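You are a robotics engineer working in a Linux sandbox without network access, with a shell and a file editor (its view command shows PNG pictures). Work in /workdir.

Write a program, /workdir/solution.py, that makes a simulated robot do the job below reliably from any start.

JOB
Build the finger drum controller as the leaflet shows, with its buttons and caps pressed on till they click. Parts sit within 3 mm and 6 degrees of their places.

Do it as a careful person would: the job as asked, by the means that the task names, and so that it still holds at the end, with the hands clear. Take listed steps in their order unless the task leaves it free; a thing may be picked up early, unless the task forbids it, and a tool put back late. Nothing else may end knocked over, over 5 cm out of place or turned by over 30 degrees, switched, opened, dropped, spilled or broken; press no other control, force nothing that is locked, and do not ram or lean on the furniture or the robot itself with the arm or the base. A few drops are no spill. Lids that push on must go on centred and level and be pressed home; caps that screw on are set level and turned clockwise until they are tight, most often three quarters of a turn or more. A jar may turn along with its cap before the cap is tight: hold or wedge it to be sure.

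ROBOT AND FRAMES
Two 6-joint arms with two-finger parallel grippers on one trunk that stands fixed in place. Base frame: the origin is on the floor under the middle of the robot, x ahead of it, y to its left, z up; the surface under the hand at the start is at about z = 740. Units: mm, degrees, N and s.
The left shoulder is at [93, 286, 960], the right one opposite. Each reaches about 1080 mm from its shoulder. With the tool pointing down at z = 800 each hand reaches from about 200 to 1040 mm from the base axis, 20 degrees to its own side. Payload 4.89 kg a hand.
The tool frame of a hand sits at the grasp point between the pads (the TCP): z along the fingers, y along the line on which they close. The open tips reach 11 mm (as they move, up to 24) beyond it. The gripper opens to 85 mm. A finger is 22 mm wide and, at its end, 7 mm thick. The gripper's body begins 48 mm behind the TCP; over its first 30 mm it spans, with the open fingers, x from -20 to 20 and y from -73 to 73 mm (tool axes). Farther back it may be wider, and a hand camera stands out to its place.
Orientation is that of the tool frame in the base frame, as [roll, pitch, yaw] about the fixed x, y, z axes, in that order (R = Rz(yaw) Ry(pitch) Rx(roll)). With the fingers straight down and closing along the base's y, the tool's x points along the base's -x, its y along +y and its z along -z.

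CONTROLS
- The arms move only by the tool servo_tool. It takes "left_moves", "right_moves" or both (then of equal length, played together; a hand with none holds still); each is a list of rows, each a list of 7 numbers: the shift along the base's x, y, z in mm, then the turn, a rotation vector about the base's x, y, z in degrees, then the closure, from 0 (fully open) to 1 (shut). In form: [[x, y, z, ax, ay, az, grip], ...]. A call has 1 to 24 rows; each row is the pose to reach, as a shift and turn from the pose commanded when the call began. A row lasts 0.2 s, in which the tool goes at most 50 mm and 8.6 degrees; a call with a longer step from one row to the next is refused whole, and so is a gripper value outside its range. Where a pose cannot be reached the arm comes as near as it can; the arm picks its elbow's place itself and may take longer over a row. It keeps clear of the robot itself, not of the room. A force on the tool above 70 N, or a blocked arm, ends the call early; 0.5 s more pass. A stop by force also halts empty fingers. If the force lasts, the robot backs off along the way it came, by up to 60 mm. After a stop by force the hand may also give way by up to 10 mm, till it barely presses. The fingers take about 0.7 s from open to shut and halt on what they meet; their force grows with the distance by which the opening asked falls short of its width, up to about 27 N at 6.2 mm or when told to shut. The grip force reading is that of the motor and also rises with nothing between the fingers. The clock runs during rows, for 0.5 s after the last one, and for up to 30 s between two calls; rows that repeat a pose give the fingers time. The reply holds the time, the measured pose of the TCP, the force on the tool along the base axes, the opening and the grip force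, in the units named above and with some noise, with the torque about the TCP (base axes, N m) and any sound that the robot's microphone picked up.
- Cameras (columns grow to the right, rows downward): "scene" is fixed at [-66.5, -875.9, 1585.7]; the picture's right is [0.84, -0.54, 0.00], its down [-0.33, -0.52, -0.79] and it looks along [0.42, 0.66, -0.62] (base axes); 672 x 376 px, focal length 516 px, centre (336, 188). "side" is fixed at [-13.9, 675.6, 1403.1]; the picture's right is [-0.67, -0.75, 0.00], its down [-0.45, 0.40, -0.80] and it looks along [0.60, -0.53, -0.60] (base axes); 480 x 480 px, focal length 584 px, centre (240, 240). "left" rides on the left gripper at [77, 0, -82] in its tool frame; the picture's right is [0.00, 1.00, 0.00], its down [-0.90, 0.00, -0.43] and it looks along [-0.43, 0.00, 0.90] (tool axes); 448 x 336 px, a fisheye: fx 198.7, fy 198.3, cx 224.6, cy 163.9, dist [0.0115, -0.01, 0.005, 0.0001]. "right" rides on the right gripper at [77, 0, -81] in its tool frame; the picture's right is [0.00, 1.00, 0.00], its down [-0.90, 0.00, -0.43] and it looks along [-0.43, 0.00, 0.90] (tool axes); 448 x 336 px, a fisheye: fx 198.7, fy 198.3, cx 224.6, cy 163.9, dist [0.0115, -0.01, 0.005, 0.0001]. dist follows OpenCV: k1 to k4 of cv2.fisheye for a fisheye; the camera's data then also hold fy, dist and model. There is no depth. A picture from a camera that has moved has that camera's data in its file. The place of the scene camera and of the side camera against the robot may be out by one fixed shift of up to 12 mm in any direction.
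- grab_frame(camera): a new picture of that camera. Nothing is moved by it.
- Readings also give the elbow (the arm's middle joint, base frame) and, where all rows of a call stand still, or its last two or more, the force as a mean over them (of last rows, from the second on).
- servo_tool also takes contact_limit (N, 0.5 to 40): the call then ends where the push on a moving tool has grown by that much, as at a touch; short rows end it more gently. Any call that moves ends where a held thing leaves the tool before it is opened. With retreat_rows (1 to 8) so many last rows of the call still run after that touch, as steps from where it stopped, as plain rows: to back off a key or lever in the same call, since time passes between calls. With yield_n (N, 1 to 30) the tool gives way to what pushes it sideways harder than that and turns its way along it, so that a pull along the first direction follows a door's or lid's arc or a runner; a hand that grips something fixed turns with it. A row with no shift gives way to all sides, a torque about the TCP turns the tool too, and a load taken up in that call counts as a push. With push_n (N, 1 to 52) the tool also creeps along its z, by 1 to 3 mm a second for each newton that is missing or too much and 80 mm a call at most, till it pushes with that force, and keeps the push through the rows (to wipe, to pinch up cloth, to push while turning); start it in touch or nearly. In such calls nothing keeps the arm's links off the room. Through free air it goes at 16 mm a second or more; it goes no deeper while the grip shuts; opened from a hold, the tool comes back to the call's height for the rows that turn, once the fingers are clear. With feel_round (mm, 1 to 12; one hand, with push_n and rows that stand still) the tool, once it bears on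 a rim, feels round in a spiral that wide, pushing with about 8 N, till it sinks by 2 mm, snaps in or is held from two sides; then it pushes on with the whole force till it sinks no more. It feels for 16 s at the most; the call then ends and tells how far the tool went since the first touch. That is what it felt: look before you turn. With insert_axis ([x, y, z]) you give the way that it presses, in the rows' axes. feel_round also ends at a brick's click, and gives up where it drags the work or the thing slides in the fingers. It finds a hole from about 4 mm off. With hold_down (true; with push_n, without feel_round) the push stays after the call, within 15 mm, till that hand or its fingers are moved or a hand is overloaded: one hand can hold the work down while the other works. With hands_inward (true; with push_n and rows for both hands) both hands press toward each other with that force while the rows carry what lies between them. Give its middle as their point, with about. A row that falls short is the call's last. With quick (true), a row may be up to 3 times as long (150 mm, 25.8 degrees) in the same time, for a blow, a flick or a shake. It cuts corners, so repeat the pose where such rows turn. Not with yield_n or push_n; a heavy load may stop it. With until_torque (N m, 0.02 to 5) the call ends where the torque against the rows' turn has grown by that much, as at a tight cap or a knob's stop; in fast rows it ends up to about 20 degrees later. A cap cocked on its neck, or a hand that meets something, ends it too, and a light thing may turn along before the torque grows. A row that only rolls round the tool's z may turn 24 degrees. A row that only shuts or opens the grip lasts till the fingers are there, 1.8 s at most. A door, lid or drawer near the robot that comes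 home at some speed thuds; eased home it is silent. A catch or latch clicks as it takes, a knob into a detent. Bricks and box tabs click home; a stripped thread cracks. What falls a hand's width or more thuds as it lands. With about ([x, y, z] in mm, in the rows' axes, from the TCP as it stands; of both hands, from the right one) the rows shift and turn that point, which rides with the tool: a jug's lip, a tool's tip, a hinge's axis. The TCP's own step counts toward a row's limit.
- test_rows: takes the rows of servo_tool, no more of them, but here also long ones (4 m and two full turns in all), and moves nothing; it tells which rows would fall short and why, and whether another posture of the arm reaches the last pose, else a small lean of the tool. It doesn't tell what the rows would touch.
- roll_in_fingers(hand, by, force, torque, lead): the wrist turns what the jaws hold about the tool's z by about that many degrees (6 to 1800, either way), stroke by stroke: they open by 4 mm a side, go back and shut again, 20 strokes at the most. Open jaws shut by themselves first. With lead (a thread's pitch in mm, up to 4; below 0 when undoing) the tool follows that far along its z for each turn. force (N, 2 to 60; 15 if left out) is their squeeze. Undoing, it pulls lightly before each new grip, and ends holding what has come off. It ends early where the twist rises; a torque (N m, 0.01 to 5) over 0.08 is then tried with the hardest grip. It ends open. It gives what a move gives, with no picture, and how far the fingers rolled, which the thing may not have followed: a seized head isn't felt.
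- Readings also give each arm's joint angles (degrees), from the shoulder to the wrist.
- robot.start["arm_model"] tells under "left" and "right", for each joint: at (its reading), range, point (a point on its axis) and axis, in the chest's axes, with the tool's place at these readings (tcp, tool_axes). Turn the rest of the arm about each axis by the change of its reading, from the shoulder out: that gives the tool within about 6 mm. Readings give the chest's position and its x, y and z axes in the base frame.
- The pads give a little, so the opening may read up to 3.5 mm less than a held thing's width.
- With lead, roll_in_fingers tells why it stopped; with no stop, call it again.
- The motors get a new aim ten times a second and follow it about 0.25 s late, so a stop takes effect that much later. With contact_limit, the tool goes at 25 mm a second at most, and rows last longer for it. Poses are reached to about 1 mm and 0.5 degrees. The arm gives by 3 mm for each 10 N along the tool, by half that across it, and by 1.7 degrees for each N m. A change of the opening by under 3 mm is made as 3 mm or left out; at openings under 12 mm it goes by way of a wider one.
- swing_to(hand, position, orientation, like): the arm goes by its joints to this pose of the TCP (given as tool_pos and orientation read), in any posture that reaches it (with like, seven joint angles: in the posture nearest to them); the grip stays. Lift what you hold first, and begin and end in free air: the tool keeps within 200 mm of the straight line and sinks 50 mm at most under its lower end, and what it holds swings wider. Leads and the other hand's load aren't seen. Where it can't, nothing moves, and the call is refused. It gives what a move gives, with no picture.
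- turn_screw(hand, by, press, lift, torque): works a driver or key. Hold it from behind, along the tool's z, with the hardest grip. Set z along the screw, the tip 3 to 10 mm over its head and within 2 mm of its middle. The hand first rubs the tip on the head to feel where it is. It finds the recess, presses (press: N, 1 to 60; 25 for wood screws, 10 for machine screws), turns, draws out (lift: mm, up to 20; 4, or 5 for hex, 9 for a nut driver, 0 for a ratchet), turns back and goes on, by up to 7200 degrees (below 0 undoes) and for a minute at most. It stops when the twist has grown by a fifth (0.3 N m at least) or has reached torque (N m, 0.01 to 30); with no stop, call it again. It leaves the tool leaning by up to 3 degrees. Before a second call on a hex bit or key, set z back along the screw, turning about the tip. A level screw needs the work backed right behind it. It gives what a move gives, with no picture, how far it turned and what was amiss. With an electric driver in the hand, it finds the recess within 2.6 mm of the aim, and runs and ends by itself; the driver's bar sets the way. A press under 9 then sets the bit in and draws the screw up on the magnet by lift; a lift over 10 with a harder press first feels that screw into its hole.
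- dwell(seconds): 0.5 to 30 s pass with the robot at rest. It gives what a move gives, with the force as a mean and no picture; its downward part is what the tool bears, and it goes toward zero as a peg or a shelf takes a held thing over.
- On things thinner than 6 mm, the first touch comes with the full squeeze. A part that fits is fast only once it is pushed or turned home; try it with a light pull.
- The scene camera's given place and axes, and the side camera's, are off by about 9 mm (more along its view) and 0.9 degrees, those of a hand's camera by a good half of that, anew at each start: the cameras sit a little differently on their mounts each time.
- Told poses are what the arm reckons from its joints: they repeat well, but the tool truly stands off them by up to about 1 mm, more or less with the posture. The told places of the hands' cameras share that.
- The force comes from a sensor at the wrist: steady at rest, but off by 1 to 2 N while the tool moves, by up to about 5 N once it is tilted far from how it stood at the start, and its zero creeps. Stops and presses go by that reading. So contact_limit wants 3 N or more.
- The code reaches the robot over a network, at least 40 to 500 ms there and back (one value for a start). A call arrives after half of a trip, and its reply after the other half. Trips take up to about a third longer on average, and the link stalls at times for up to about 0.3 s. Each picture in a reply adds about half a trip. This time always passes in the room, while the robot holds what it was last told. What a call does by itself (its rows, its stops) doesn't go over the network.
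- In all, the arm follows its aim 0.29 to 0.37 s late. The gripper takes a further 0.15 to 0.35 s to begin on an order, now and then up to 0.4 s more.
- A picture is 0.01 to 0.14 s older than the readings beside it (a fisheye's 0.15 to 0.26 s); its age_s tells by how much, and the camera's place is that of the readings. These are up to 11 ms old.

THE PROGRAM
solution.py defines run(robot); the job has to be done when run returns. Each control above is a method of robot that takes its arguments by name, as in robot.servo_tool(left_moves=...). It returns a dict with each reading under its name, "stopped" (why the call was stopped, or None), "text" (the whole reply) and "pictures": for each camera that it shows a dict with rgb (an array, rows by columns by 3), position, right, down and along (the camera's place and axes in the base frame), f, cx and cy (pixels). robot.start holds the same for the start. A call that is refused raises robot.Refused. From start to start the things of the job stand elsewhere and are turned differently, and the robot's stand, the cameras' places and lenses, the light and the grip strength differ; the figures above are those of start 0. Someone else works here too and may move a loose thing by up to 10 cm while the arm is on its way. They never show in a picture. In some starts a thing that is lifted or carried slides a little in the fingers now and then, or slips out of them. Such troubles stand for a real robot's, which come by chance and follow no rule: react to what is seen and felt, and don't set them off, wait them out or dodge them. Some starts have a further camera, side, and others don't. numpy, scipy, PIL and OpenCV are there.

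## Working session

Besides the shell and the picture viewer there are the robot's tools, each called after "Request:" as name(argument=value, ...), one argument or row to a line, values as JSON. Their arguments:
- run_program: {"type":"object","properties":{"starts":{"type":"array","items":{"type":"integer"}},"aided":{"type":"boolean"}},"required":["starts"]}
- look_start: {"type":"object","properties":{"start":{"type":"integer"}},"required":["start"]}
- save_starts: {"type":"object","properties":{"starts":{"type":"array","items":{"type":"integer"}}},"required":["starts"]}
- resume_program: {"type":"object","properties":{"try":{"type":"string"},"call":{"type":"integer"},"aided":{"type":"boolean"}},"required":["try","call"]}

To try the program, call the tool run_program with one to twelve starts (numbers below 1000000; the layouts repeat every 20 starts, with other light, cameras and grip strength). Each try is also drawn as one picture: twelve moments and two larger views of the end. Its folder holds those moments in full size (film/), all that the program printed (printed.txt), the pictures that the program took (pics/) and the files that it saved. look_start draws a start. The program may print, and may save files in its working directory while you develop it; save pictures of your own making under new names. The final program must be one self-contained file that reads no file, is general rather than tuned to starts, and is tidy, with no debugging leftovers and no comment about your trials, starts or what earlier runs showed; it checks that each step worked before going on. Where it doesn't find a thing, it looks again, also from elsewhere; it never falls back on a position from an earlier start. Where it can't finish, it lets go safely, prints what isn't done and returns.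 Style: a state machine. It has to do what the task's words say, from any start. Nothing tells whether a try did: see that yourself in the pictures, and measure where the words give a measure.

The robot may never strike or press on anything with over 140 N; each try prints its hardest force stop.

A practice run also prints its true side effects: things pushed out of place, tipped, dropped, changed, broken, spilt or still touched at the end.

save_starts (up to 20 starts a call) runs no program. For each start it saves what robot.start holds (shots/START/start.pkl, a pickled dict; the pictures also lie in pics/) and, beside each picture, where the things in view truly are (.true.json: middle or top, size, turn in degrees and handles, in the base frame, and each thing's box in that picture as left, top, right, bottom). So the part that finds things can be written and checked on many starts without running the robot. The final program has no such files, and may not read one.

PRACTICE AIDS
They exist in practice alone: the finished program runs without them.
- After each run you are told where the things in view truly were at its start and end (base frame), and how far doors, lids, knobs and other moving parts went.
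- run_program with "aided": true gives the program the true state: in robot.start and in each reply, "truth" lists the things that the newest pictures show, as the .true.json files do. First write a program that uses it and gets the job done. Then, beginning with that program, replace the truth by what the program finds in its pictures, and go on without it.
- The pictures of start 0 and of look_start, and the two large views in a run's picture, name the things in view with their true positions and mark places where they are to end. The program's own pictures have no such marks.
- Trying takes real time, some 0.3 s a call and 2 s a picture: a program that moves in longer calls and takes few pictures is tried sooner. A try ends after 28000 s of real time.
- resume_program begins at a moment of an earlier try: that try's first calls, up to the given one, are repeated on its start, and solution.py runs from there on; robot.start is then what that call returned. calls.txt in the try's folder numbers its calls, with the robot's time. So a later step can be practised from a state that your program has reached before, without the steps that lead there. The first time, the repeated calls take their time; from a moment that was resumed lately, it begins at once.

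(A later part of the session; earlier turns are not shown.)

```bash
cd /workdir && sed -n 431,820p src/p3.py; cat src/dev.py
```

```text
        self.check_hold()
        view = arm.picture()
        expected = view.tool @ load.pose
        pose, agreeing = fit_edges(load.model.edges, [view], expected, reaches=(4, 2, 2))
        if agreeing < 0.65:
            pivot = arm.tool([0, 0, tip_reach(0) - 6])
            turns = [rot(*arm.tool.R[:, 1] * angle) for angle in (0, -5, 5, -12, 12)]
            guesses = [Pose(pivot + R @ (expected.p - pivot) - UP * sunk, R @ expected.R) for R in turns for sunk in (0, 5)]
            pose, agreeing = max((fit_edges(load.model.edges, [view], guess, reaches=(12, 6, 3, 2, 2))
                                  for guess in guesses), key=lambda fit: fit[1])
        log("in hand", pose.p - expected.p, rotvec(pose.R @ expected.R.T), agreeing)
        if agreeing < 0.45:
            raise Fault(f"the {load.model.name} is not seen in the hand")
        load.pose = view.tool.inverse() @ pose
        if self.bench.covers(CASE, pose.p, -60) and pose.p[2] < self.bench.large[CASE].p[2] + 4:
            view = view.without(pose(outline_of(load.model) + 3 * UP))
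            case, agreeing = fit_edges(CASE.edges, [view], self.bench.large[CASE], FLAT_SPREAD, (4, 2, 2))
            log("   case", case.p - self.bench.large[CASE].p, case.yaw - self.bench.large[CASE].yaw, agreeing)
            if agreeing > 0.6:
                self.bench.place(CASE, case)
        return pose

    def seat_sheet(self):
        arm, model = self.arm, self.step.model
        above = SHEETS[model].entry + 12

        def tool_at(height):
            return self.sheet_home(model).shifted(height * UP) @ arm.load.pose.inverse()

        self.sheet_in_hand()
        arm.travel(tool_at(above), self.bench.relief())
        for _ in range(4):
            self.sheet_in_hand()
            arm.move(tool_at(above - 6))
            if not arm.lower(tool_at(11).p[2], rate=2):
                self.sheet_in_hand()
                arm.move(tool_at(9))
                arm.lower(tool_at(-2).p[2])
            pose = self.sheet_in_hand()
            if not self.seated(model, pose):
                arm.feel_in(2, 8)
                pose = self.sheet_in_hand()
            if self.seated(model, pose):
                self.let_go(self.grasp.opening)
                self.bench.large[model] = pose
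                return State.CHECK_SHEET
            arm.rise(tool_at(above).p[2] - arm.aim.p[2])
        raise Fault(f"the {model.name} does not go in")

    def check_sheet(self):
        model = self.step.model
        views = self.look_down_on(CASE)
        self.measure_case(views)
        if not self.seated(model, self.measure_sheet(model, views)):
            raise Fault(f"the {model.name} does not lie flat in its place")
        home, pose = self.sheet_home(model), self.bench.large[model]
        self.bench.large[model] = level(*pose.p[:2], (home.p[2] + pose.p[2]) / 2, pose.yaw)
        self.todo.pop(0)
        return State.NEXT_STEP

    # -------- buttons and caps

    def part_home(self, step, yaw=0):
        return self.bench.large[PANEL] @ level(*step.place, step.model.fit.home, yaw)

    def choose_part(self):
        """The part to go on with: one that has strayed onto the panel, else the one that is easiest to take."""
        bench, model = self.bench, self.step.model
        parts = [part for part in bench.loose if part.model is model]
        if not parts:
            raise Fault(f"no {model.name} is in sight")
        if self.part in parts:
            return self.part
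        return min(parts, key=lambda part: 3 * tilt_of(part.pose.R) + norm(part.pose.p - self.part_home(self.step).p)
                   + (-1000 if bench.on_panel(part.pose.p) else 700 * self.setbacks_at(part)))

    def inspect(self):
        """Takes a close look at a part for this step and decides what to do with it."""
        bench, model, home = self.bench, self.step.model, self.part_home(self.step)
        self.part = self.choose_part()
        where = self.part.pose.p
        arm = self.use(self.nearest_arms(0.75 * where + 0.25 * home.p)[0])
        views = self.look_round(where, 165, (30, -60) if self.doubt % 2 else (45, -45), 5)
        bench.scan(views, where, 60, renew=60)
        near = [part for part in bench.loose if part.model is model and norm((part.pose.p - where)[:2]) < 35]
        if not near:
            self.lost_at = where
            raise Fault(f"the {model.name} is no longer where it was")
        part = self.part = min(near, key=lambda part: norm(part.pose.p - where))
        if not part.upright or model is FADER_CAP or self.doubt:
            views += self.look_round(part.pose.p, 165, (-135, 135), 12)
            part.pose = bench.recognise(model, views, part.pose.p).pose
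        part.pose = bench.refine(model, views, part.pose).pose
        log("inspect", model.name, part.pose.p, tilt_of(part.pose.R), part.pose.yaw)
        off = home.inverse() @ part.pose
        turned = model is FADER_CAP and abs(wrap(2 * off.yaw)) > 30
        if norm(off.p[:2]) > 4 or off.p[2] > 5 or tilt_of(off.R) > 12 or turned:
            return State.TAKE_PART if part.upright else State.TURN_OVER
        # It has come to its place by itself and needs only the press.
        poses = [Pose(home.p + 60 * UP, down(heading(home.p - arm.base), lean)) for lean in (0, 10, 20)]
        arm.travel(max(poses, key=lambda pose: min(arm.slack(pose), 5)), bench.relief(), 0)
        bench.loose.remove(part)
        return State.PRESS

    def take(self, grasp):
        """Takes the chosen part, after a last look from just above it."""
        arm, part, way = self.arm, self.part, way_up(grasp.pose.R)
        clear = part.points[:, 2].max() + 12 - grasp.pose(hand_points(grasp.opening))[:, 2].min()
        arm.travel(grasp.pose.shifted(clear * way), self.bench.relief(), grasp.opening)
        match = self.bench.matcher(part.model, [arm.picture()], part.pose.p, 7, 0.5).match(part.pose.R, part.pose.p[2])
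        shift = match.pose.p - part.pose.p
        log("take", grasp.width, grasp.opening, grasp.cost, shift, match.quality)
        if match.quality < 0.8 * part.model.least_quality or norm(shift) > 4:
            raise Fault(f"the {part.model.name} has been moved")
        grasp = grasp._replace(pose=grasp.pose.shifted(shift))
        arm.move(grasp.pose.shifted((clear - 6) * way))
        self.close_on(part.model, grasp, match.pose)

    def take_part(self):
        part, relief = self.part, self.bench.relief(self.part)
        yaws = (0, 180) if part.model is FADER_CAP else range(0, 360, 15)
        sunk = part.model.fit.entry - part.model.fit.home - 7
        for arm in sorted((self.left, self.right), key=lambda arm: arm is not self.arm):
            options = []
            for lean in (0, 8, 16, 24):
                for grasp in sorted(grasps(arm, part, relief, [lean]), key=lambda grasp: grasp.cost)[:4]:
                    hold = part.pose.inverse() @ grasp.pose
                    for place in (self.part_home(self.step, yaw) for yaw in yaws):
                        tool = place @ hold
                        if (arm.slack(tool.shifted(35 * UP)) > 0
                                and arm.clearance(tool.shifted(sunk * UP), relief, grasp.width + 10) > 1):
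                            off_line = abs(tool.R[:, 1] @ self.bench.large[PANEL].R[:, 1])
                            cost = grasp.cost + lean + 10 * off_line + strain(arm, tool.shifted(35 * UP))
                            options.append((cost, grasp, place))
            if options:
                _, grasp, place = min(options, key=lambda option: option[0])
                self.place = wrap(place.yaw - self.bench.large[PANEL].yaw)
                self.use(arm)
                self.take(grasp)
                return State.INSERT
        return State.TURN_OVER

    def free_spots(self, relief):
        """Level places with room round them; those in front of the case come first."""
        bench = self.bench
        spots = bench.board(np.vstack([box(range(-340, 341, 20), range(-115, 101, 20), [0]),
                                       box(range(-340, 341, 20), range(-270, -209, 20), [-BOARD_HEIGHT])]))
        ring = np.vstack([drum(0, 0, radius, 0) for radius in range(0, 49, 8)])
        spots = spots[relief.at(spots[:, None] + ring).max(1) < spots[:, 2] + 1]
        return spots[np.argsort(norm(spots - bench.large[CASE].p + [150, 0, 0], axis=1))][::3]

    def set_down_pose(self, arm, held, opening, lean, relief):
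        """The tool's pose for setting a held part down on a free spot with the hand at this lean, or None."""
        spots, options = self.free_spots(relief), []
        for yaw in range(-165, 180, 30):
            R = down(yaw, lean)
            top = R @ held.pose.R[:, 2]
            foot = np.r_[(R @ held.pose.p)[:2], (held.points @ R[2]).min()]
            for rank, spot in enumerate(spots):
                pose = Pose(spot - foot, R)
                again = pads_at(spot + 60 * UP, down(heading(-top), 28), 0, 0) if abs(top[2]) < 0.7 else pose
                if (min(arm.slack(pose), arm.slack(pose.shifted(70 * UP)), arm.slack(again) - 15) > 5
                        and arm.clearance(pose, relief, opening) > 1.2
                        and arm.clearance(pose.shifted(UP), relief, opening + 16) > 1.2):
                    options.append((rank / 4 + strain(arm, pose) + strain(arm, again), pose))
                    break
        return min(options, key=lambda option: option[0], default=(0, None))[1]

    def set_down(self, pose):
        arm = self.arm
        arm.travel(pose.shifted(45 * UP), self.bench.relief())
        self.check_hold()
        arm.move(pose.shifted(14 * UP))
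        arm.lower(pose.p[2] - 1.5, rate=1.2)
        self.part = Part(arm.load.model, arm.tool @ arm.load.pose)
        self.let_go(self.grasp.width + 12, 60)
        self.bench.loose.append(self.part)

    def turn_over(self):
        """Sets a part down elsewhere, turned towards upright by as much as one grasp allows."""
        self.turns[len(self.todo)] += 1
        if self.turns[len(self.todo)] > self.TURNS_PER_STEP:
            return State.GIVE_UP
        part, relief = self.part, self.bench.relief(self.part)
        options = []
        for arm in (self.left, self.right):
            for grasp in grasps(arm, part, relief, (28, 15, 0, -15), turning=True):
                rank, lean = righting(part, grasp.pose.R)
                options.append((100 * rank + grasp.cost + abs(lean) / 3 + 25 * (arm is not self.arm), arm, grasp, lean))
        tried = Counter()
        for cost, arm, grasp, lean in sorted(options, key=lambda option: option[0]):
            tried[arm, round(lean)] += 1
            held = Part(part.model, grasp.pose.inverse() @ part.pose)
            if tried[arm, round(lean)] < 3 and (pose := self.set_down_pose(arm, held, grasp.width, lean, relief)):
                log("turn over", arm.side, cost, lean_of(grasp.pose.R), lean, pose.p, heading(-pose.R[:, 0]))
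                self.use(arm)
                self.take(grasp)
                self.set_down(pose)
                return State.NEXT_STEP
        return State.NUDGE

    def nudge(self):
        """With shut fingers, pushes a part that cannot be taken as it lies towards a place where it can."""
        part, relief = self.part, self.bench.relief(self.part)
        centre, top = part.pose.p, part.points[:, 2].max()
        options = []
        for angle in self.bench.large[PANEL].yaw + np.arange(0, 360, 30):
            way = rot(0, 0, angle)[:, 0]
            moved = Part(part.model, part.pose.shifted(16 * way))
            passed = np.vstack([part.points + step * way for step in (5, 10, 15)])
            cost = (100 * np.maximum(relief.at(passed) - passed[:, 2], 0).mean()
                    + 100 * (not any(grasps(self.arm, moved, relief, (15, 0), turning=True)))
                    + 150 * sum(abs(wrap(angle - earlier)) < 20 for earlier in self.nudges[-3:]))
            for arm, turn, depth in product((self.left, self.right), range(0, 360, 90), (10, 6, 3)):
                behind = ((centre - part.points) @ way).max() + (11 if turn % 180 else 14)
                start = pads_at(np.r_[(centre - behind * way)[:2], top - depth], down(angle + turn), 0, 0)
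                path = [start.shifted(step * way) for step in range(0, 21, 2)]
                if all(arm.slack(pose.shifted(40 * UP)) > 0 and arm.clearance(pose, relief, 0) > 1.2 for pose in path):
                    options.append((cost - 2 * depth + strain(arm, start), angle, arm, path))
        if not options:
            raise Fault(f"no way to take the {part.model.name}")
        cost, angle, arm, path = min(options, key=lambda option: option[0])
        log("nudge", arm.side, angle, cost, path[0].p, heading(-path[0].R[:, 0]))
        self.nudges.append(angle)
        self.use(arm).travel(path[0].shifted(30 * UP), self.bench.relief(), 0)
        if not arm.lower(path[0].p[2], rate=2):
            with suppress(Fault):  # the push may end at a touch
                arm.play(path[1:], contact_limit=4)
            arm.move(arm.tool.shifted(path[0].p - path[1].p))
        arm.rise(40)
        self.case_due = True
        return State.NEXT_STEP

    def align(self):
        """From one picture, renews the panel's pose and that of the part in the fingers."""
        arm, load, bench = self.arm, self.arm.load, self.bench
        self.check_hold()
        view = arm.picture()
        expected, known = view.tool @ load.pose, bench.large[PANEL]
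        match = Matcher(load.model, [view], expected.p, 8, 0.5).match(expected.R, expected.p[2])
        panel, agreeing = fit_edges(bench.edges(PANEL), [view.without(expected(load.model.points))], known,
                                    (3, 3, 0.5, 0.02, 0.02, 0.7), (6, 3, 2, 2))
        slid = view.tool.R[:, 0] @ (match.pose.p - expected.p) * (match.quality > 0.15)
        log("align panel", panel.p - known.p, wrap(panel.yaw - known.yaw), agreeing,
            "part", view.tool.R.T @ (match.pose.p - expected.p), match.quality)
        if agreeing < 0.35:
            self.case_due = True
            raise Fault("the top panel is not where it was")
        if abs(slid) > 3.5:
            raise Fault(f"the {load.model.name} has slipped in the fingers")
        bench.place(CASE, level(*panel.p[:2], known.p[2], panel.yaw) @ known.inverse() @ bench.large[CASE])
        load.pose = Pose(load.pose.p * [1, 0, 1] + [slid, 0, 0], load.pose.R)

    def insert(self):
        arm, fit = self.arm, self.step.model.fit
        entry = fit.entry - fit.home

        def tool_at(height):
            return self.part_home(self.step, self.place).shifted(height * UP) @ arm.load.pose.inverse()

        relief = self.bench.relief()
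        arm.travel(tool_at(max(entry + 10, 22 + fit.top - fit.home + 8 * (entry > 12))), relief)
        arm.clicks = 0
        for _ in range(3):
            arm.move(tool_at(entry + 8))
            self.align()
            deepest = next((height for height in np.arange(-1, entry - 6, 0.5)
                            if arm.clearance(tool_at(height), relief, self.grasp.width + 10) > 1.2), entry - 6)
            arm.move(tool_at(entry + 3.5))
            touched = arm.lower(tool_at(deepest).p[2])
            self.check_hold()
            log("lowered", arm.tool.p[2] - tool_at(0).p[2], deepest, entry)
            if arm.tool.p[2] > tool_at(entry - 5).p[2]:
                arm.feel_in(4, 10)
                log("felt", arm.tool.p[2] - tool_at(0).p[2], arm.tool.p - tool_at(0).p)
            elif touched:
                arm.lower(arm.aim.p[2] - 6, limit=13)
                log("pushed", arm.tool.p[2] - tool_at(0).p[2])
            if arm.clicks or arm.tool.p[2] < tool_at(entry - 5).p[2]:
                self.let_go(self.grasp.width + 8, fit.top + 14)
                return State.PRESS
            arm.rise(8)
        self.case_due = True
        raise Fault(f"the {self.step.model.name} does not go onto its place")

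    def press(self):
        """Presses a part that sits in its place till it clicks."""
        arm, part = self.arm, Part(self.step.model, self.part_home(self.step))
        home = Pose(part.pose([0, 0, part.model.fit.top]) - tip_of(arm.aim.R), arm.aim.R)
        arm.grip(0)
        arm.move(home.shifted(9 * UP))
        for force in (12, 22, 30):
            arm.lower(home.p[2] - 14, limit=force)
            proud = arm.tool.p[2] - home.p[2]
            log("pressed", force, proud, arm.clicks)
            arm.move(home.shifted(max(proud + 4, 5) * UP))
            if arm.clicks and proud < 1.5 or abs(proud) > 5:
                break
        arm.rise(25)
        clicked, arm.clicks = arm.clicks, 0
        if abs(proud) > 3 or not clicked and not self.in_place(part, self.look_round(part.pose.p, 165, (45, -45), 5)):
            self.lost_at = part.pose.p
            raise Fault(f"the {part.model.name} is not home")
        self.bench.mounted.append(part)
        self.todo.pop(0)
        self.part = None
        return State.NEXT_STEP

    @staticmethod
    def in_place(part, views):
        match = Matcher(part.model, views, part.pose.p, 6, 0.7).match(part.pose.R, part.pose.p[2])
        log("check", part.model.name, match.pose.p - part.pose.p, match.quality)
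        return match.quality > 0.7 * part.model.least_quality and norm(match.pose.p - part.pose.p) < 3

    # -------- the end, and trouble

    def check_all(self):
        bench = self.bench
        self.use(self.nearest_arms(bench.large[CASE].p)[0])
        views = self.look_round(bench.large[CASE].p, 200, (-60, 0, 60), -15)
        self.measure_case(views)
        amiss = [part for part in bench.mounted if not self.in_place(part, views)]
        if not amiss:
            return State.FINISH
        self.todo = [step for step in STEPS for part in amiss
                     if step.model is part.model and norm(self.part_home(step).p - part.pose.p) < 5]
        bench.mounted = [part for part in bench.mounted if part not in amiss]
        self.lost_at = amiss[0].pose.p
        raise Fault(f"the {amiss[0].model.name} is not seen in its place")

    def recover(self):
        """Frees the hand without dropping anything, and goes on from what is seen."""
        arm, bench = self.arm, self.bench
        if self.part and not arm.load:
            self.setbacks.append(self.part.pose.p)
        self.part = None
        arm.grip(85 * (1 - arm.closure))
        if arm.load and arm.opening > 5:
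            self.put_back()
            return State.NEXT_STEP
        if arm.load:
            fallen, arm.load = Part(arm.load.model, arm.tool @ arm.load.pose), None
            where = np.r_[fallen.pose.p[:2], bench.board_z + 25]
            if fallen.model in SHEETS:
                bench.large[fallen.model] = level(*where, fallen.pose.yaw)
            else:
                self.lost_at = where
        elif arm.closure == 1 and arm.opening > 5:
            arm.grip(min(arm.opening + 10, 85))
        self.search_due = bool(bench.board and self.todo and self.step.model in self.missing())
        arm.rise(max(bench.board_z + 115 - arm.aim.p[2], 2))
        return State.NEXT_STEP

    def put_back(self):
        arm, model = self.arm, self.arm.load.model
        arm.rise(max(self.bench.board_z + 105 - arm.aim.p[2], 2))
        self.grasp = self.grasp._replace(width=arm.opening)
        relief = self.bench.relief()
        if model in SHEETS:
            pose = self.laid_out[model] @ arm.load.pose.inverse()
            arm.travel(pose.shifted(45 * UP), relief)
            arm.lower(pose.p[2] - 2, rate=2)
            self.let_go(arm.opening + 16)
            self.bench.large[model] = self.laid_out[model]
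            return
        pose = self.set_down_pose(arm, arm.load, arm.opening, lean_of(arm.aim.R), relief)
        if pose is None:
            raise Fault(f"no room to set the {model.name} down")
        self.set_down(pose)

    def give_up(self):
        if self.arm.load:
            try:
                self.put_back()
            except (Fault, self.robot.Refused):
                self.arm.lower(self.arm.aim.p[2] - 130, rate=2)
                self.let_go(self.arm.opening + 12, 90)
        return State.FINISH

    def finish(self):
        for arm in (self.arm, self.left, self.right):
            self.park(arm)
        return State.END


def run(robot):
    Builder(robot).run()


# ---- development only
import pickle, time, random
np.set_printoptions(suppress=True, linewidth=200, precision=2)
_REC = []
_DROP_SHEET, _DROP_PART = 0.15, 0.22
def log(*a):
    print(" ", *[("%.2f" % x if isinstance(x, (float, np.floating)) else x) for x in a], file=_LOG, flush=True)
class _Rec:
    def __init__(s, r):
        s.r = r; s.start = r.start; s.Refused = r.Refused; s.n = 0; s.state = None; s.done = set()
        s.rng = random.Random(int(r.start['pictures']['left']['rgb'].sum()))
    def raw(s, name, **kw):
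        s.n += 1
        r = getattr(s.r, name)(**kw); _REC.append((name, kw, r))
        ex = [l[:160] for l in r['text'].split('\n') if not l.startswith(('left_', 'right_', 'chest', 't:', 'stops so', 'left joints', 'right joints')) and name != 'grab_frame']
        if ex:
            h = 'left' if 'left_moves' in kw else 'right'
            log('   #%d' % s.n, r[h + '_tool_pos'], r[h + '_wrist_force'], r[h + '_opening'], *['TOUCH' if 'changed by as much' in l else l for l in ex])
        return r
    def __getattr__(s, name):
        def f(**kw):
            b = s.b; key = b.arm.side + '_moves'
            if b.arm.load and list(kw) == [key] and len(kw[key]) > 6 and s.state in ('INSERT', 'SEAT_SHEET') and len(b.todo) not in s.done:
                s.done.add(len(b.todo)); rows = kw[key]
                if s.rng.random() < (_DROP_SHEET if s.state == 'SEAT_SHEET' else _DROP_PART):
                    k = max(s.rng.randrange(len(rows) - 2), s.rng.randrange(len(rows) - 2)); g = 1 - (b.grasp.width + 8) / 85
                    rows = rows[:k] + [r[:6] + [g] for r in rows[k:k + 3]]
                    log('   INJECTED DROP at row', k, 'of', len(kw[key]))
                    s.raw(name, **{key: rows})
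                    r = s.raw(name, **{key: [[0, 0, 0, 0, 0, 0, g], [0, 0, 10, 0, 0, 0, g], [0, 0, 20, 0, 0, 0, 1], [0, 0, 20, 0, 0, 0, 1], [0, 0, 20, 0, 0, 0, 1], [0, 0, 20, 0, 0, 0, 1]]})
                    _REC[-1] = (name, _REC[-1][1], dict(r, stopped='injected drop')); _REC[-2] = ('skip', *_REC[-2][1:])
                    return _REC[-1][2]
            return s.raw(name, **kw)
        return f
def run(robot):
    global _LOG
    _LOG = open('log.txt', 'w')
    if _RESUME: return _resume(robot)
    rec = _Rec(robot); b = rec.b = Builder(rec); _go(robot, rec, b)
_RESUME = None
def _resume(robot):
    import base64
    d = pickle.loads(base64.b64decode(_RESUME))
    start = dict(robot.start); start['pictures'] = {h: robot.grab_frame(camera=h)['pictures'][h] for h in ('left', 'right')}
    for k, v in d['extra'].items(): start.setdefault(k, v)
    class R:
        Refused = robot.Refused
        def __getattr__(s, n): return getattr(robot, n)
    r = R(); r.start = start; rec = _Rec(r); b = rec.b = Builder(rec); bn = b.bench
    M = {m.name: m for m in [CASE, PANEL, CIRCUIT, BOARD] + SMALL_PARTS}; P = lambda p: p and Pose(*p)
    bn.board_z, bn.board, bn.rails = d['board_z'], P(d['board']), P(d['rails'])
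    bn.large = {M[k]: P(v) for k, v in d['large'].items()}
    bn.loose = [Part(M[k], P(v)) for k, v in d['loose']]; bn.mounted = [Part(M[k], P(v)) for k, v in d['mounted']]
    b.todo = b.todo[len(b.todo) - d['todo']:]
    for a in (b.left, b.right):
        aim, pl, a.mount.offset, a.mount.balance, a.reading, a.closure = d['arms'][a.side]; a.aim = P(aim); a.mount.place = P(pl)
    b.arm = getattr(b, d['arm']); b.calibrated = {b.left, b.right}
    b.find_kit = b.next_step
    _go(r, rec, b)
def _go(robot, rec, b):
    t0 = time.process_time()
    for st in State:
        def wrapf(f, nm):
            def g():
                rec.state = nm
                if nm != 'NEXT_STEP': log('== %s #%d cpu %.0f' % (nm, rec.n, time.process_time() - t0))
                if nm in ('INSPECT', 'TURN_OVER', 'TAKE_PART', 'TAKE_SHEET', 'SEARCH'): _STATES[rec.n] = _dump(b)
                try: return f()
                except Exception as e: log('!!!!', repr(e)); raise
            return g
        if st is not State.END: setattr(b, st.name.lower(), wrapf(getattr(b, st.name.lower()), st.name))
    try: b.run()
    finally:
        pickle.dump((robot.start, _REC), open('rec.pkl', 'wb')); pickle.dump(_STATES, open('states.pkl', 'wb'))
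_STATES = {}
def _dump(b):
    def P(p): return None if p is None else (p.p, p.R)
    bn = b.bench
    return dict(board_z=bn.board_z, board=P(bn.board), rails=P(bn.rails), large={m.name: P(p) for m, p in bn.large.items()},
      loose=[(p.model.name, P(p.pose)) for p in bn.loose], mounted=[(p.model.name, P(p.pose)) for p in bn.mounted],
      part=b.part and (b.part.model.name, P(b.part.pose)), todo=len(b.todo),
      arms={a.side: (P(a.aim), P(a.mount.place), a.mount.offset, a.mount.balance, {k: v for k, v in a.reading.items() if k != 'pictures'}, a.closure) for a in (b.left, b.right)}, arm=b.arm.side)
```

```bash
cd /workdir && cat w/evpanel.py; cat w/sub.py; cat w/replay.py; cat w/verdict.py; cat w/mkresume.py
```

```text
"""offline scans near the case from recorded runs: python3 w/evpanel.py make | run [filter]"""
import sys,glob,re,pickle,os,time
sys.path.insert(0,'/workdir'); sys.path.insert(0,'/workdir/w')
import solution as S
from solution import *
from replay import restore
import rec
def sets():
    out=[]
    for d in sorted(glob.glob('/workdir/runs/0[12][0-9]_*')):
        run=os.path.basename(d)
        if not os.path.exists(d+'/states.pkl') or run<'018': continue
        marks=[(m.group(1),int(m.group(2))) for m in re.finditer(r'== (\w+) #(\d+)',open(d+'/log.txt').read())]
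        ST=pickle.load(open(d+'/states.pkl','rb')); st,R=pickle.load(open(d+'/rec.pkl','rb'))
        if 'truth' not in st: continue
        for (s,n),(_,n2) in zip(marks,marks[1:]):
            if s not in('SEARCH','INSPECT') or n not in ST or ST[n]['todo']>11: continue
            idx=[i for i in range(n+1,n2+1) if R[i-1][0]=='grab_frame']
            groups=[idx[:3],idx[3:6]] if s=='SEARCH' else [idx[:2]]
            for g in groups:
                if len(g)<2: continue
                D=ST[n]; ms={}
                pics=[]
                for i in g:
                    j=i-1
                    while R[j][0]=='grab_frame': j-=1
                    h=R[i-1][1]['camera']; pics.append((h,R[i-1][2]['pictures'][h],R[j][2][h+'_opening']))
                # the point looked at
                A=np.zeros((3,3));b=np.zeros(3)
                for h,p,_ in pics:
                    a=np.array(p['along']);P=np.eye(3)-np.outer(a,a);A+=P;b+=P@np.array(p['position'])
                c=np.linalg.solve(A,b)
                case=Pose(*D['large']['case']); l=case.inverse()(c)
                if (abs(l[:2])<[150,115]).all():
                    truth={(t['name'],tuple(t['centre'])):t for i in g for t in R[i-1][2]['truth']}
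                    out.append(dict(run=run,n=n,s=s,g=g,pics=pics,c=c,truth=list(truth.values()),D=D,start={k:v for k,v in st.items()}))
    return out
def build(e):
    pickle.dump(dict(e['D'],start=e['start']),open(f'/tmp/st{os.getpid()}.pkl','wb'))
    b=restore(S,f'/tmp/st{os.getpid()}.pkl'); S._LOG=open(os.devnull,'w')
    return b,[View(p,getattr(b,h).mount,o) for h,p,o in e['pics']]
def kind(n): return next((m for m in SMALL_PARTS if m.name.split()[0] in n and m.name.split()[1] in n),None)
def one(e):
    b,views=build(e); bn=b.bench
    bn.loose=[p for p in bn.loose if not bn.covers(CASE,p.pose.p,45)]
    old=list(bn.loose); logs=[]
    S.log=lambda *a: logs.append(a)
    rad=190 if e['s']=='SEARCH' else 60
    t0=time.time(); bn.scan(views,e['c'],rad); 
    T=[t for t in e['truth'] if kind(t['name']) and bn.covers(CASE,np.array(t['centre']),45) and norm((t['centre']-e['c'])[:2])<rad-10
       and not any(norm(p.pose.p-t['centre'])<6 for p in bn.mounted)]
    txt=[]
    for a in logs:
        if 'found' not in a[0]: continue
        p=a[2]; hit=[t for t in e['truth'] if kind(t['name']) and kind(t['name']).name==a[1] and norm(p-t['centre'])<12]
        T=[t for t in T if t not in hit]
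        txt.append(f"{'ok' if hit else 'FALSE'} {a[1][:7]} {bn.large[PANEL].inverse()(p).round()} t{a[3]:.0f}"+(f"/{hit[0]['tilt']} e{norm(p-hit[0]['centre']):.1f}" if hit else '')+f" q{a[4]:.2f} v{a[5]}")
    txt+=[f"MISS {t['name'][:12]} {bn.large[PANEL].inverse()(t['centre']).round()} t{t['tilt']}" for t in T]
    return f"{e['run'][2:]} #{e['g'][0]} {e['s'][0]} {time.time()-t0:.0f}s: "+' | '.join(txt) if txt else None
if __name__=='__main__':
    if sys.argv[1]=='make':
        E=sets(); pickle.dump(E,open('/workdir/w/panelset.pkl','wb')); print(len(E))
    else:
        E=pickle.load(open('/workdir/w/panelset.pkl','rb'))
        if len(sys.argv)>2: E=[e for e in E if re.search(sys.argv[2],e['run'])]
        from multiprocessing import Pool
        with Pool(2) as P:
            for r in P.imap(one,E):
                if r: print(r,flush=True)
p1,p2,p3='/workdir/src/p1.py','/workdir/src/p2.py','/workdir/src/p3.py'
def sub(f,a,b):
    s=open(f).read(); assert s.count(a)==1,(f,a,s.count(a)); open(f,'w').write(s.replace(a,b))
def between(f,a,b,new):
    s=open(f).read(); assert s.count(a)==1,(a,s.count(a)); i=s.index(a); j=s.index(b,i+1); open(f,'w').write(s[:i]+new+s[j:])
"""replay(run, n): the run's own program fed with its recorded replies, stopped before call n+1; gives module, builder, records"""
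import sys,pickle,glob,importlib.util,os
class Stop(BaseException): pass
def replay(run,n,src=None):
    d=glob.glob(f'/workdir/runs/{run}*')[0]
    spec=importlib.util.spec_from_file_location('sol',src or d+'/solution.py'); S=importlib.util.module_from_spec(spec); sys.modules['sol']=S; spec.loader.exec_module(S)
    S._LOG=open(os.devnull,'w')
    st,R=pickle.load(open(d+'/rec.pkl','rb'))
    class Rob:
        start=st; i=0
        class Refused(Exception): pass
        def __getattr__(s,name):
            def f(**kw):
                if s.i>=n: raise Stop()
                s.i+=1
                assert R[s.i-1][0]==name,(s.i,name)
                return R[s.i-1][2]
            return f
    b=S.Builder(Rob())
    try: b.run()
    except Stop: pass
    S._LOG=sys.stdout
    return S,b,R
def dump(S,b,path):
    names={id(m):m.name for m in [S.CASE,S.PANEL,S.CIRCUIT,S.BOARD]+S.SMALL_PARTS}
    def P(p): return None if p is None else (p.p,p.R)
    bn=b.bench
    pickle.dump(dict(board_z=bn.board_z,board=P(bn.board),rails=P(bn.rails),large={m.name:P(p) for m,p in bn.large.items()},
      loose=[(p.model.name,P(p.pose)) for p in bn.loose],mounted=[(p.model.name,P(p.pose)) for p in bn.mounted],
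      part=b.part and (b.part.model.name,P(b.part.pose)),todo=len(b.todo),start=b.robot.start,
      arms={a.side:(P(a.aim),P(a.mount.place),a.mount.offset,a.mount.balance,a.reading,a.closure) for a in (b.left,b.right)},arm=b.arm.side),open(path,'wb'))
def restore(S,path):
    if isinstance(path,tuple):
        dd=glob.glob(f'/workdir/runs/{path[0]}*')[0]; d=pickle.load(open(dd+'/states.pkl','rb'))[path[1]]; d['start']=pickle.load(open(dd+'/rec.pkl','rb'))[0]
    else: d=pickle.load(open(path,'rb'))
    M={m.name:m for m in [S.CASE,S.PANEL,S.CIRCUIT,S.BOARD]+S.SMALL_PARTS}
    class Rob:
        start=d['start']
        class Refused(Exception): pass
    b=S.Builder(Rob()); bn=b.bench; P=lambda p: p and S.Pose(*p); S._LOG=sys.stdout
    bn.board_z,bn.board,bn.rails=d['board_z'],P(d['board']),P(d['rails'])
    bn.large={M[k]:P(v) for k,v in d['large'].items()}
    bn.loose=[S.Part(M[k],P(v)) for k,v in d['loose']]; bn.mounted=[S.Part(M[k],P(v)) for k,v in d['mounted']]
    if d['part']:
        b.part=next((p for p in bn.loose if (p.pose.p==d['part'][1][0]).all()),S.Part(M[d['part'][0]],P(d['part'][1])))
    b.todo=b.todo[len(b.todo)-d['todo']:]
    for a in (b.left,b.right):
        aim,pl,a.mount.offset,a.mount.balance,a.reading,a.closure=d['arms'][a.side]; a.aim=P(aim); a.mount.place=P(pl)
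    b.arm=getattr(b,d['arm']); b.calibrated={b.left,b.right}
    return b
if __name__=='__main__':
    S,b,R=replay(sys.argv[1],int(sys.argv[2])); os.makedirs('/workdir/w/st',exist_ok=True); dump(S,b,f'/workdir/w/st/{sys.argv[1]}_{sys.argv[2]}.pkl')
"""reads the truth at the end of aided runs (last pictures) or from a saved reply; prints faults per run"""
import sys,glob,os,re
for d in sorted(glob.glob(f'/workdir/runs/{sys.argv[1]}*')):
    print(os.path.basename(d), '|', ' ; '.join(l.strip()[:70] for l in open(d+'/printed.txt')))
"""python3 w/mkresume.py <run> <call>: appends the saved builder state to solution.py (dev only)"""
import sys,pickle,glob,base64
d=pickle.load(open(glob.glob(f'/workdir/runs/{sys.argv[1]}*')[0]+'/states.pkl','rb'))[int(sys.argv[2])]
for k,a in d['arms'].items(): d['arms'][k]=a[:4]+({kk:v for kk,v in a[4].items() if kk not in('truth','text')},a[5])
st=pickle.load(open(glob.glob(f'/workdir/runs/{sys.argv[1]}*')[0]+'/rec.pkl','rb'))[0]; d['extra']={k:st[k] for k in ('arm_model','chest axes','chest position')}
d['loose']=[x for x in d['loose']]
open('/workdir/solution.py','a').write(f"\n_RESUME={base64.b64encode(pickle.dumps(d))!r}\n")
```

```bash
cd /workdir && grep -n -B3 -A60 "INJECTED" runs/024_start70/log.txt | tail -90 | cut -c1-190
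```

```text
143-  == INSERT #210 cpu 102
144-  align panel [ 0.37  0.16 -0.13] -0.03 1.00 part [-0.26  0.47 -0.  ] 0.46
145-     #215 [635.7, 51.0, 814.9] [0.1, -1.4, 0.6] 28.50 TOUCH
146-  lowered 11.96 1.50 14.70
147-     #216 [635.4, 50.7, 804.3] [-0.1, -0.4, 1.0] 28.50 the left tool went since the first touch: [-0.2, 0.0, -0.2] heard: snap stopped in row 8 (left hand): it sank and bears again, or i
148-  felt 1.36 [-0.26 -0.52  1.36]
149-  == PRESS #218 cpu 103
150-     #221 [635.9, 51.0, 817.4] [0.1, -0.6, 2.0] 0.00 TOUCH
151-  pressed 12 0.35 1
152-  == INSPECT #223 cpu 103
153-     found blue button [350. 204. 753.] 0.00 0.61 2
154-  refine 0.61 0.65 4.00 [ 0.96 -0.19 -1.2 ]
155-  inspect blue button [350.25 204.24 752.9 ] 0.00 3.00
156-  == TAKE_PART #227 cpu 104
157-  take 29 43 0.22 [-0.49 -0.18  0.  ] 0.65
158-  hold [ 0.01 -0.7  23.6 ] 28.80
159-  == INSERT #233 cpu 105
160-  align panel [-0.69 -0.56 -0.47] -0.06 0.98 part [-0.23  0.89  0.01] 0.46
161-  lowered 2.46 2.00 14.70
162-  == PRESS #240 cpu 105
163-     #243 [587.8, 146.2, 817.5] [1.1, -0.6, 1.3] 0.00 heard: snap TOUCH
164-  pressed 12 0.46 1
165-  == INSPECT #245 cpu 105
166-     found red button [384. 142. 753.] 180.00 0.70 2
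167-  refine 0.55 0.58 4.00 [ 0.22  0.1  -1.2 ]
--
286-  take 19 33 10.10 [-0.22  0.12  0.  ] 0.66
287-  hold [ 0.48 -0.06 18.11] 18.90
288-  == INSERT #452 cpu 156
289:     INJECTED DROP at row 9 of 15
290-  !!!! Fault("the right arm's move ended early: injected drop")
291-  == RECOVER #454 cpu 156
292-  == SEARCH #456 cpu 156
293-     found encoder cap [627. -92. 758.] 90.00 0.16 2
294-     found encoder cap [631. -54. 757.] 0.00 0.19 2
295-  search 
296-   fader cap [ 392. -252.  746.] 0 
297-   encoder cap [627. -92. 758.] 90 
298-   encoder cap [631. -54. 757.] 0
299-  == INSPECT #471 cpu 176
300-  !!!! Fault('the encoder cap is no longer where it was')
301-  == RECOVER #476 cpu 181
302-  == SEARCH #478 cpu 181
303-     found encoder cap [640. -59. 757.] 0.00 0.48 1
304-     found encoder cap [617. -43. 757.] 0.00 0.27 2
305-  search 
306-   fader cap [ 392. -252.  746.] 0 
307-   encoder cap [640. -59. 757.] 0 
308-   encoder cap [617. -43. 757.] 0
309-  == INSPECT #540 cpu 263
310-  !!!! Fault('the encoder cap is no longer where it was')
311-  == RECOVER #544 cpu 268
312-  == SEARCH #546 cpu 268
313-     found encoder cap [632. -53. 757.] 0.00 0.17 2
314-  search 
315-   fader cap [ 392. -252.  746.] 0 
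316-   encoder cap [632. -53. 757.] 0
317-  == INSPECT #560 cpu 281
318-  !!!! Fault('the encoder cap is no longer where it was')
319-  == RECOVER #565 cpu 282
320-  == SEARCH #567 cpu 282
321-     found encoder cap [641. -59. 757.] 0.00 0.50 1
322-     found encoder cap [617. -43. 757.] 0.00 0.28 2
323-  search 
324-   fader cap [ 392. -252.  746.] 0 
325-   encoder cap [641. -59. 757.] 0 
326-   encoder cap [617. -43. 757.] 0
327-  == INSPECT #629 cpu 326
328-  !!!! Fault('the encoder cap is no longer where it was')
329-  == RECOVER #633 cpu 328
330-  == SEARCH #635 cpu 328
331-     found encoder cap [632. -54. 757.] 0.00 0.16 2
332-     found encoder cap [ 780. -107.  749.] 90.00 0.24 2
333-  search 
334-   fader cap [ 392. -252.  746.] 0 
335-   encoder cap [632. -54. 757.] 0 
336-   encoder cap [ 780. -107.  749.] 90
337-  == INSPECT #666 cpu 351
338-  !!!! Fault('the encoder cap is no longer where it was')
339-  == RECOVER #670 cpu 352
340-  == SEARCH #672 cpu 352
341-     found encoder cap [617. -43. 757.] 0.00 0.27 2
342-  search 
343-   fader cap [ 392. -252.  746.] 0 
344-   encoder cap [632. -54. 757.] 0 
345-   encoder cap [617. -43. 757.] 0
346-  == INSPECT #733 cpu 401
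347-  !!!! Fault('the encoder cap is no longer where it was')
348-  == RECOVER #737 cpu 404
349-  == SEARCH #739 cpu 404
```

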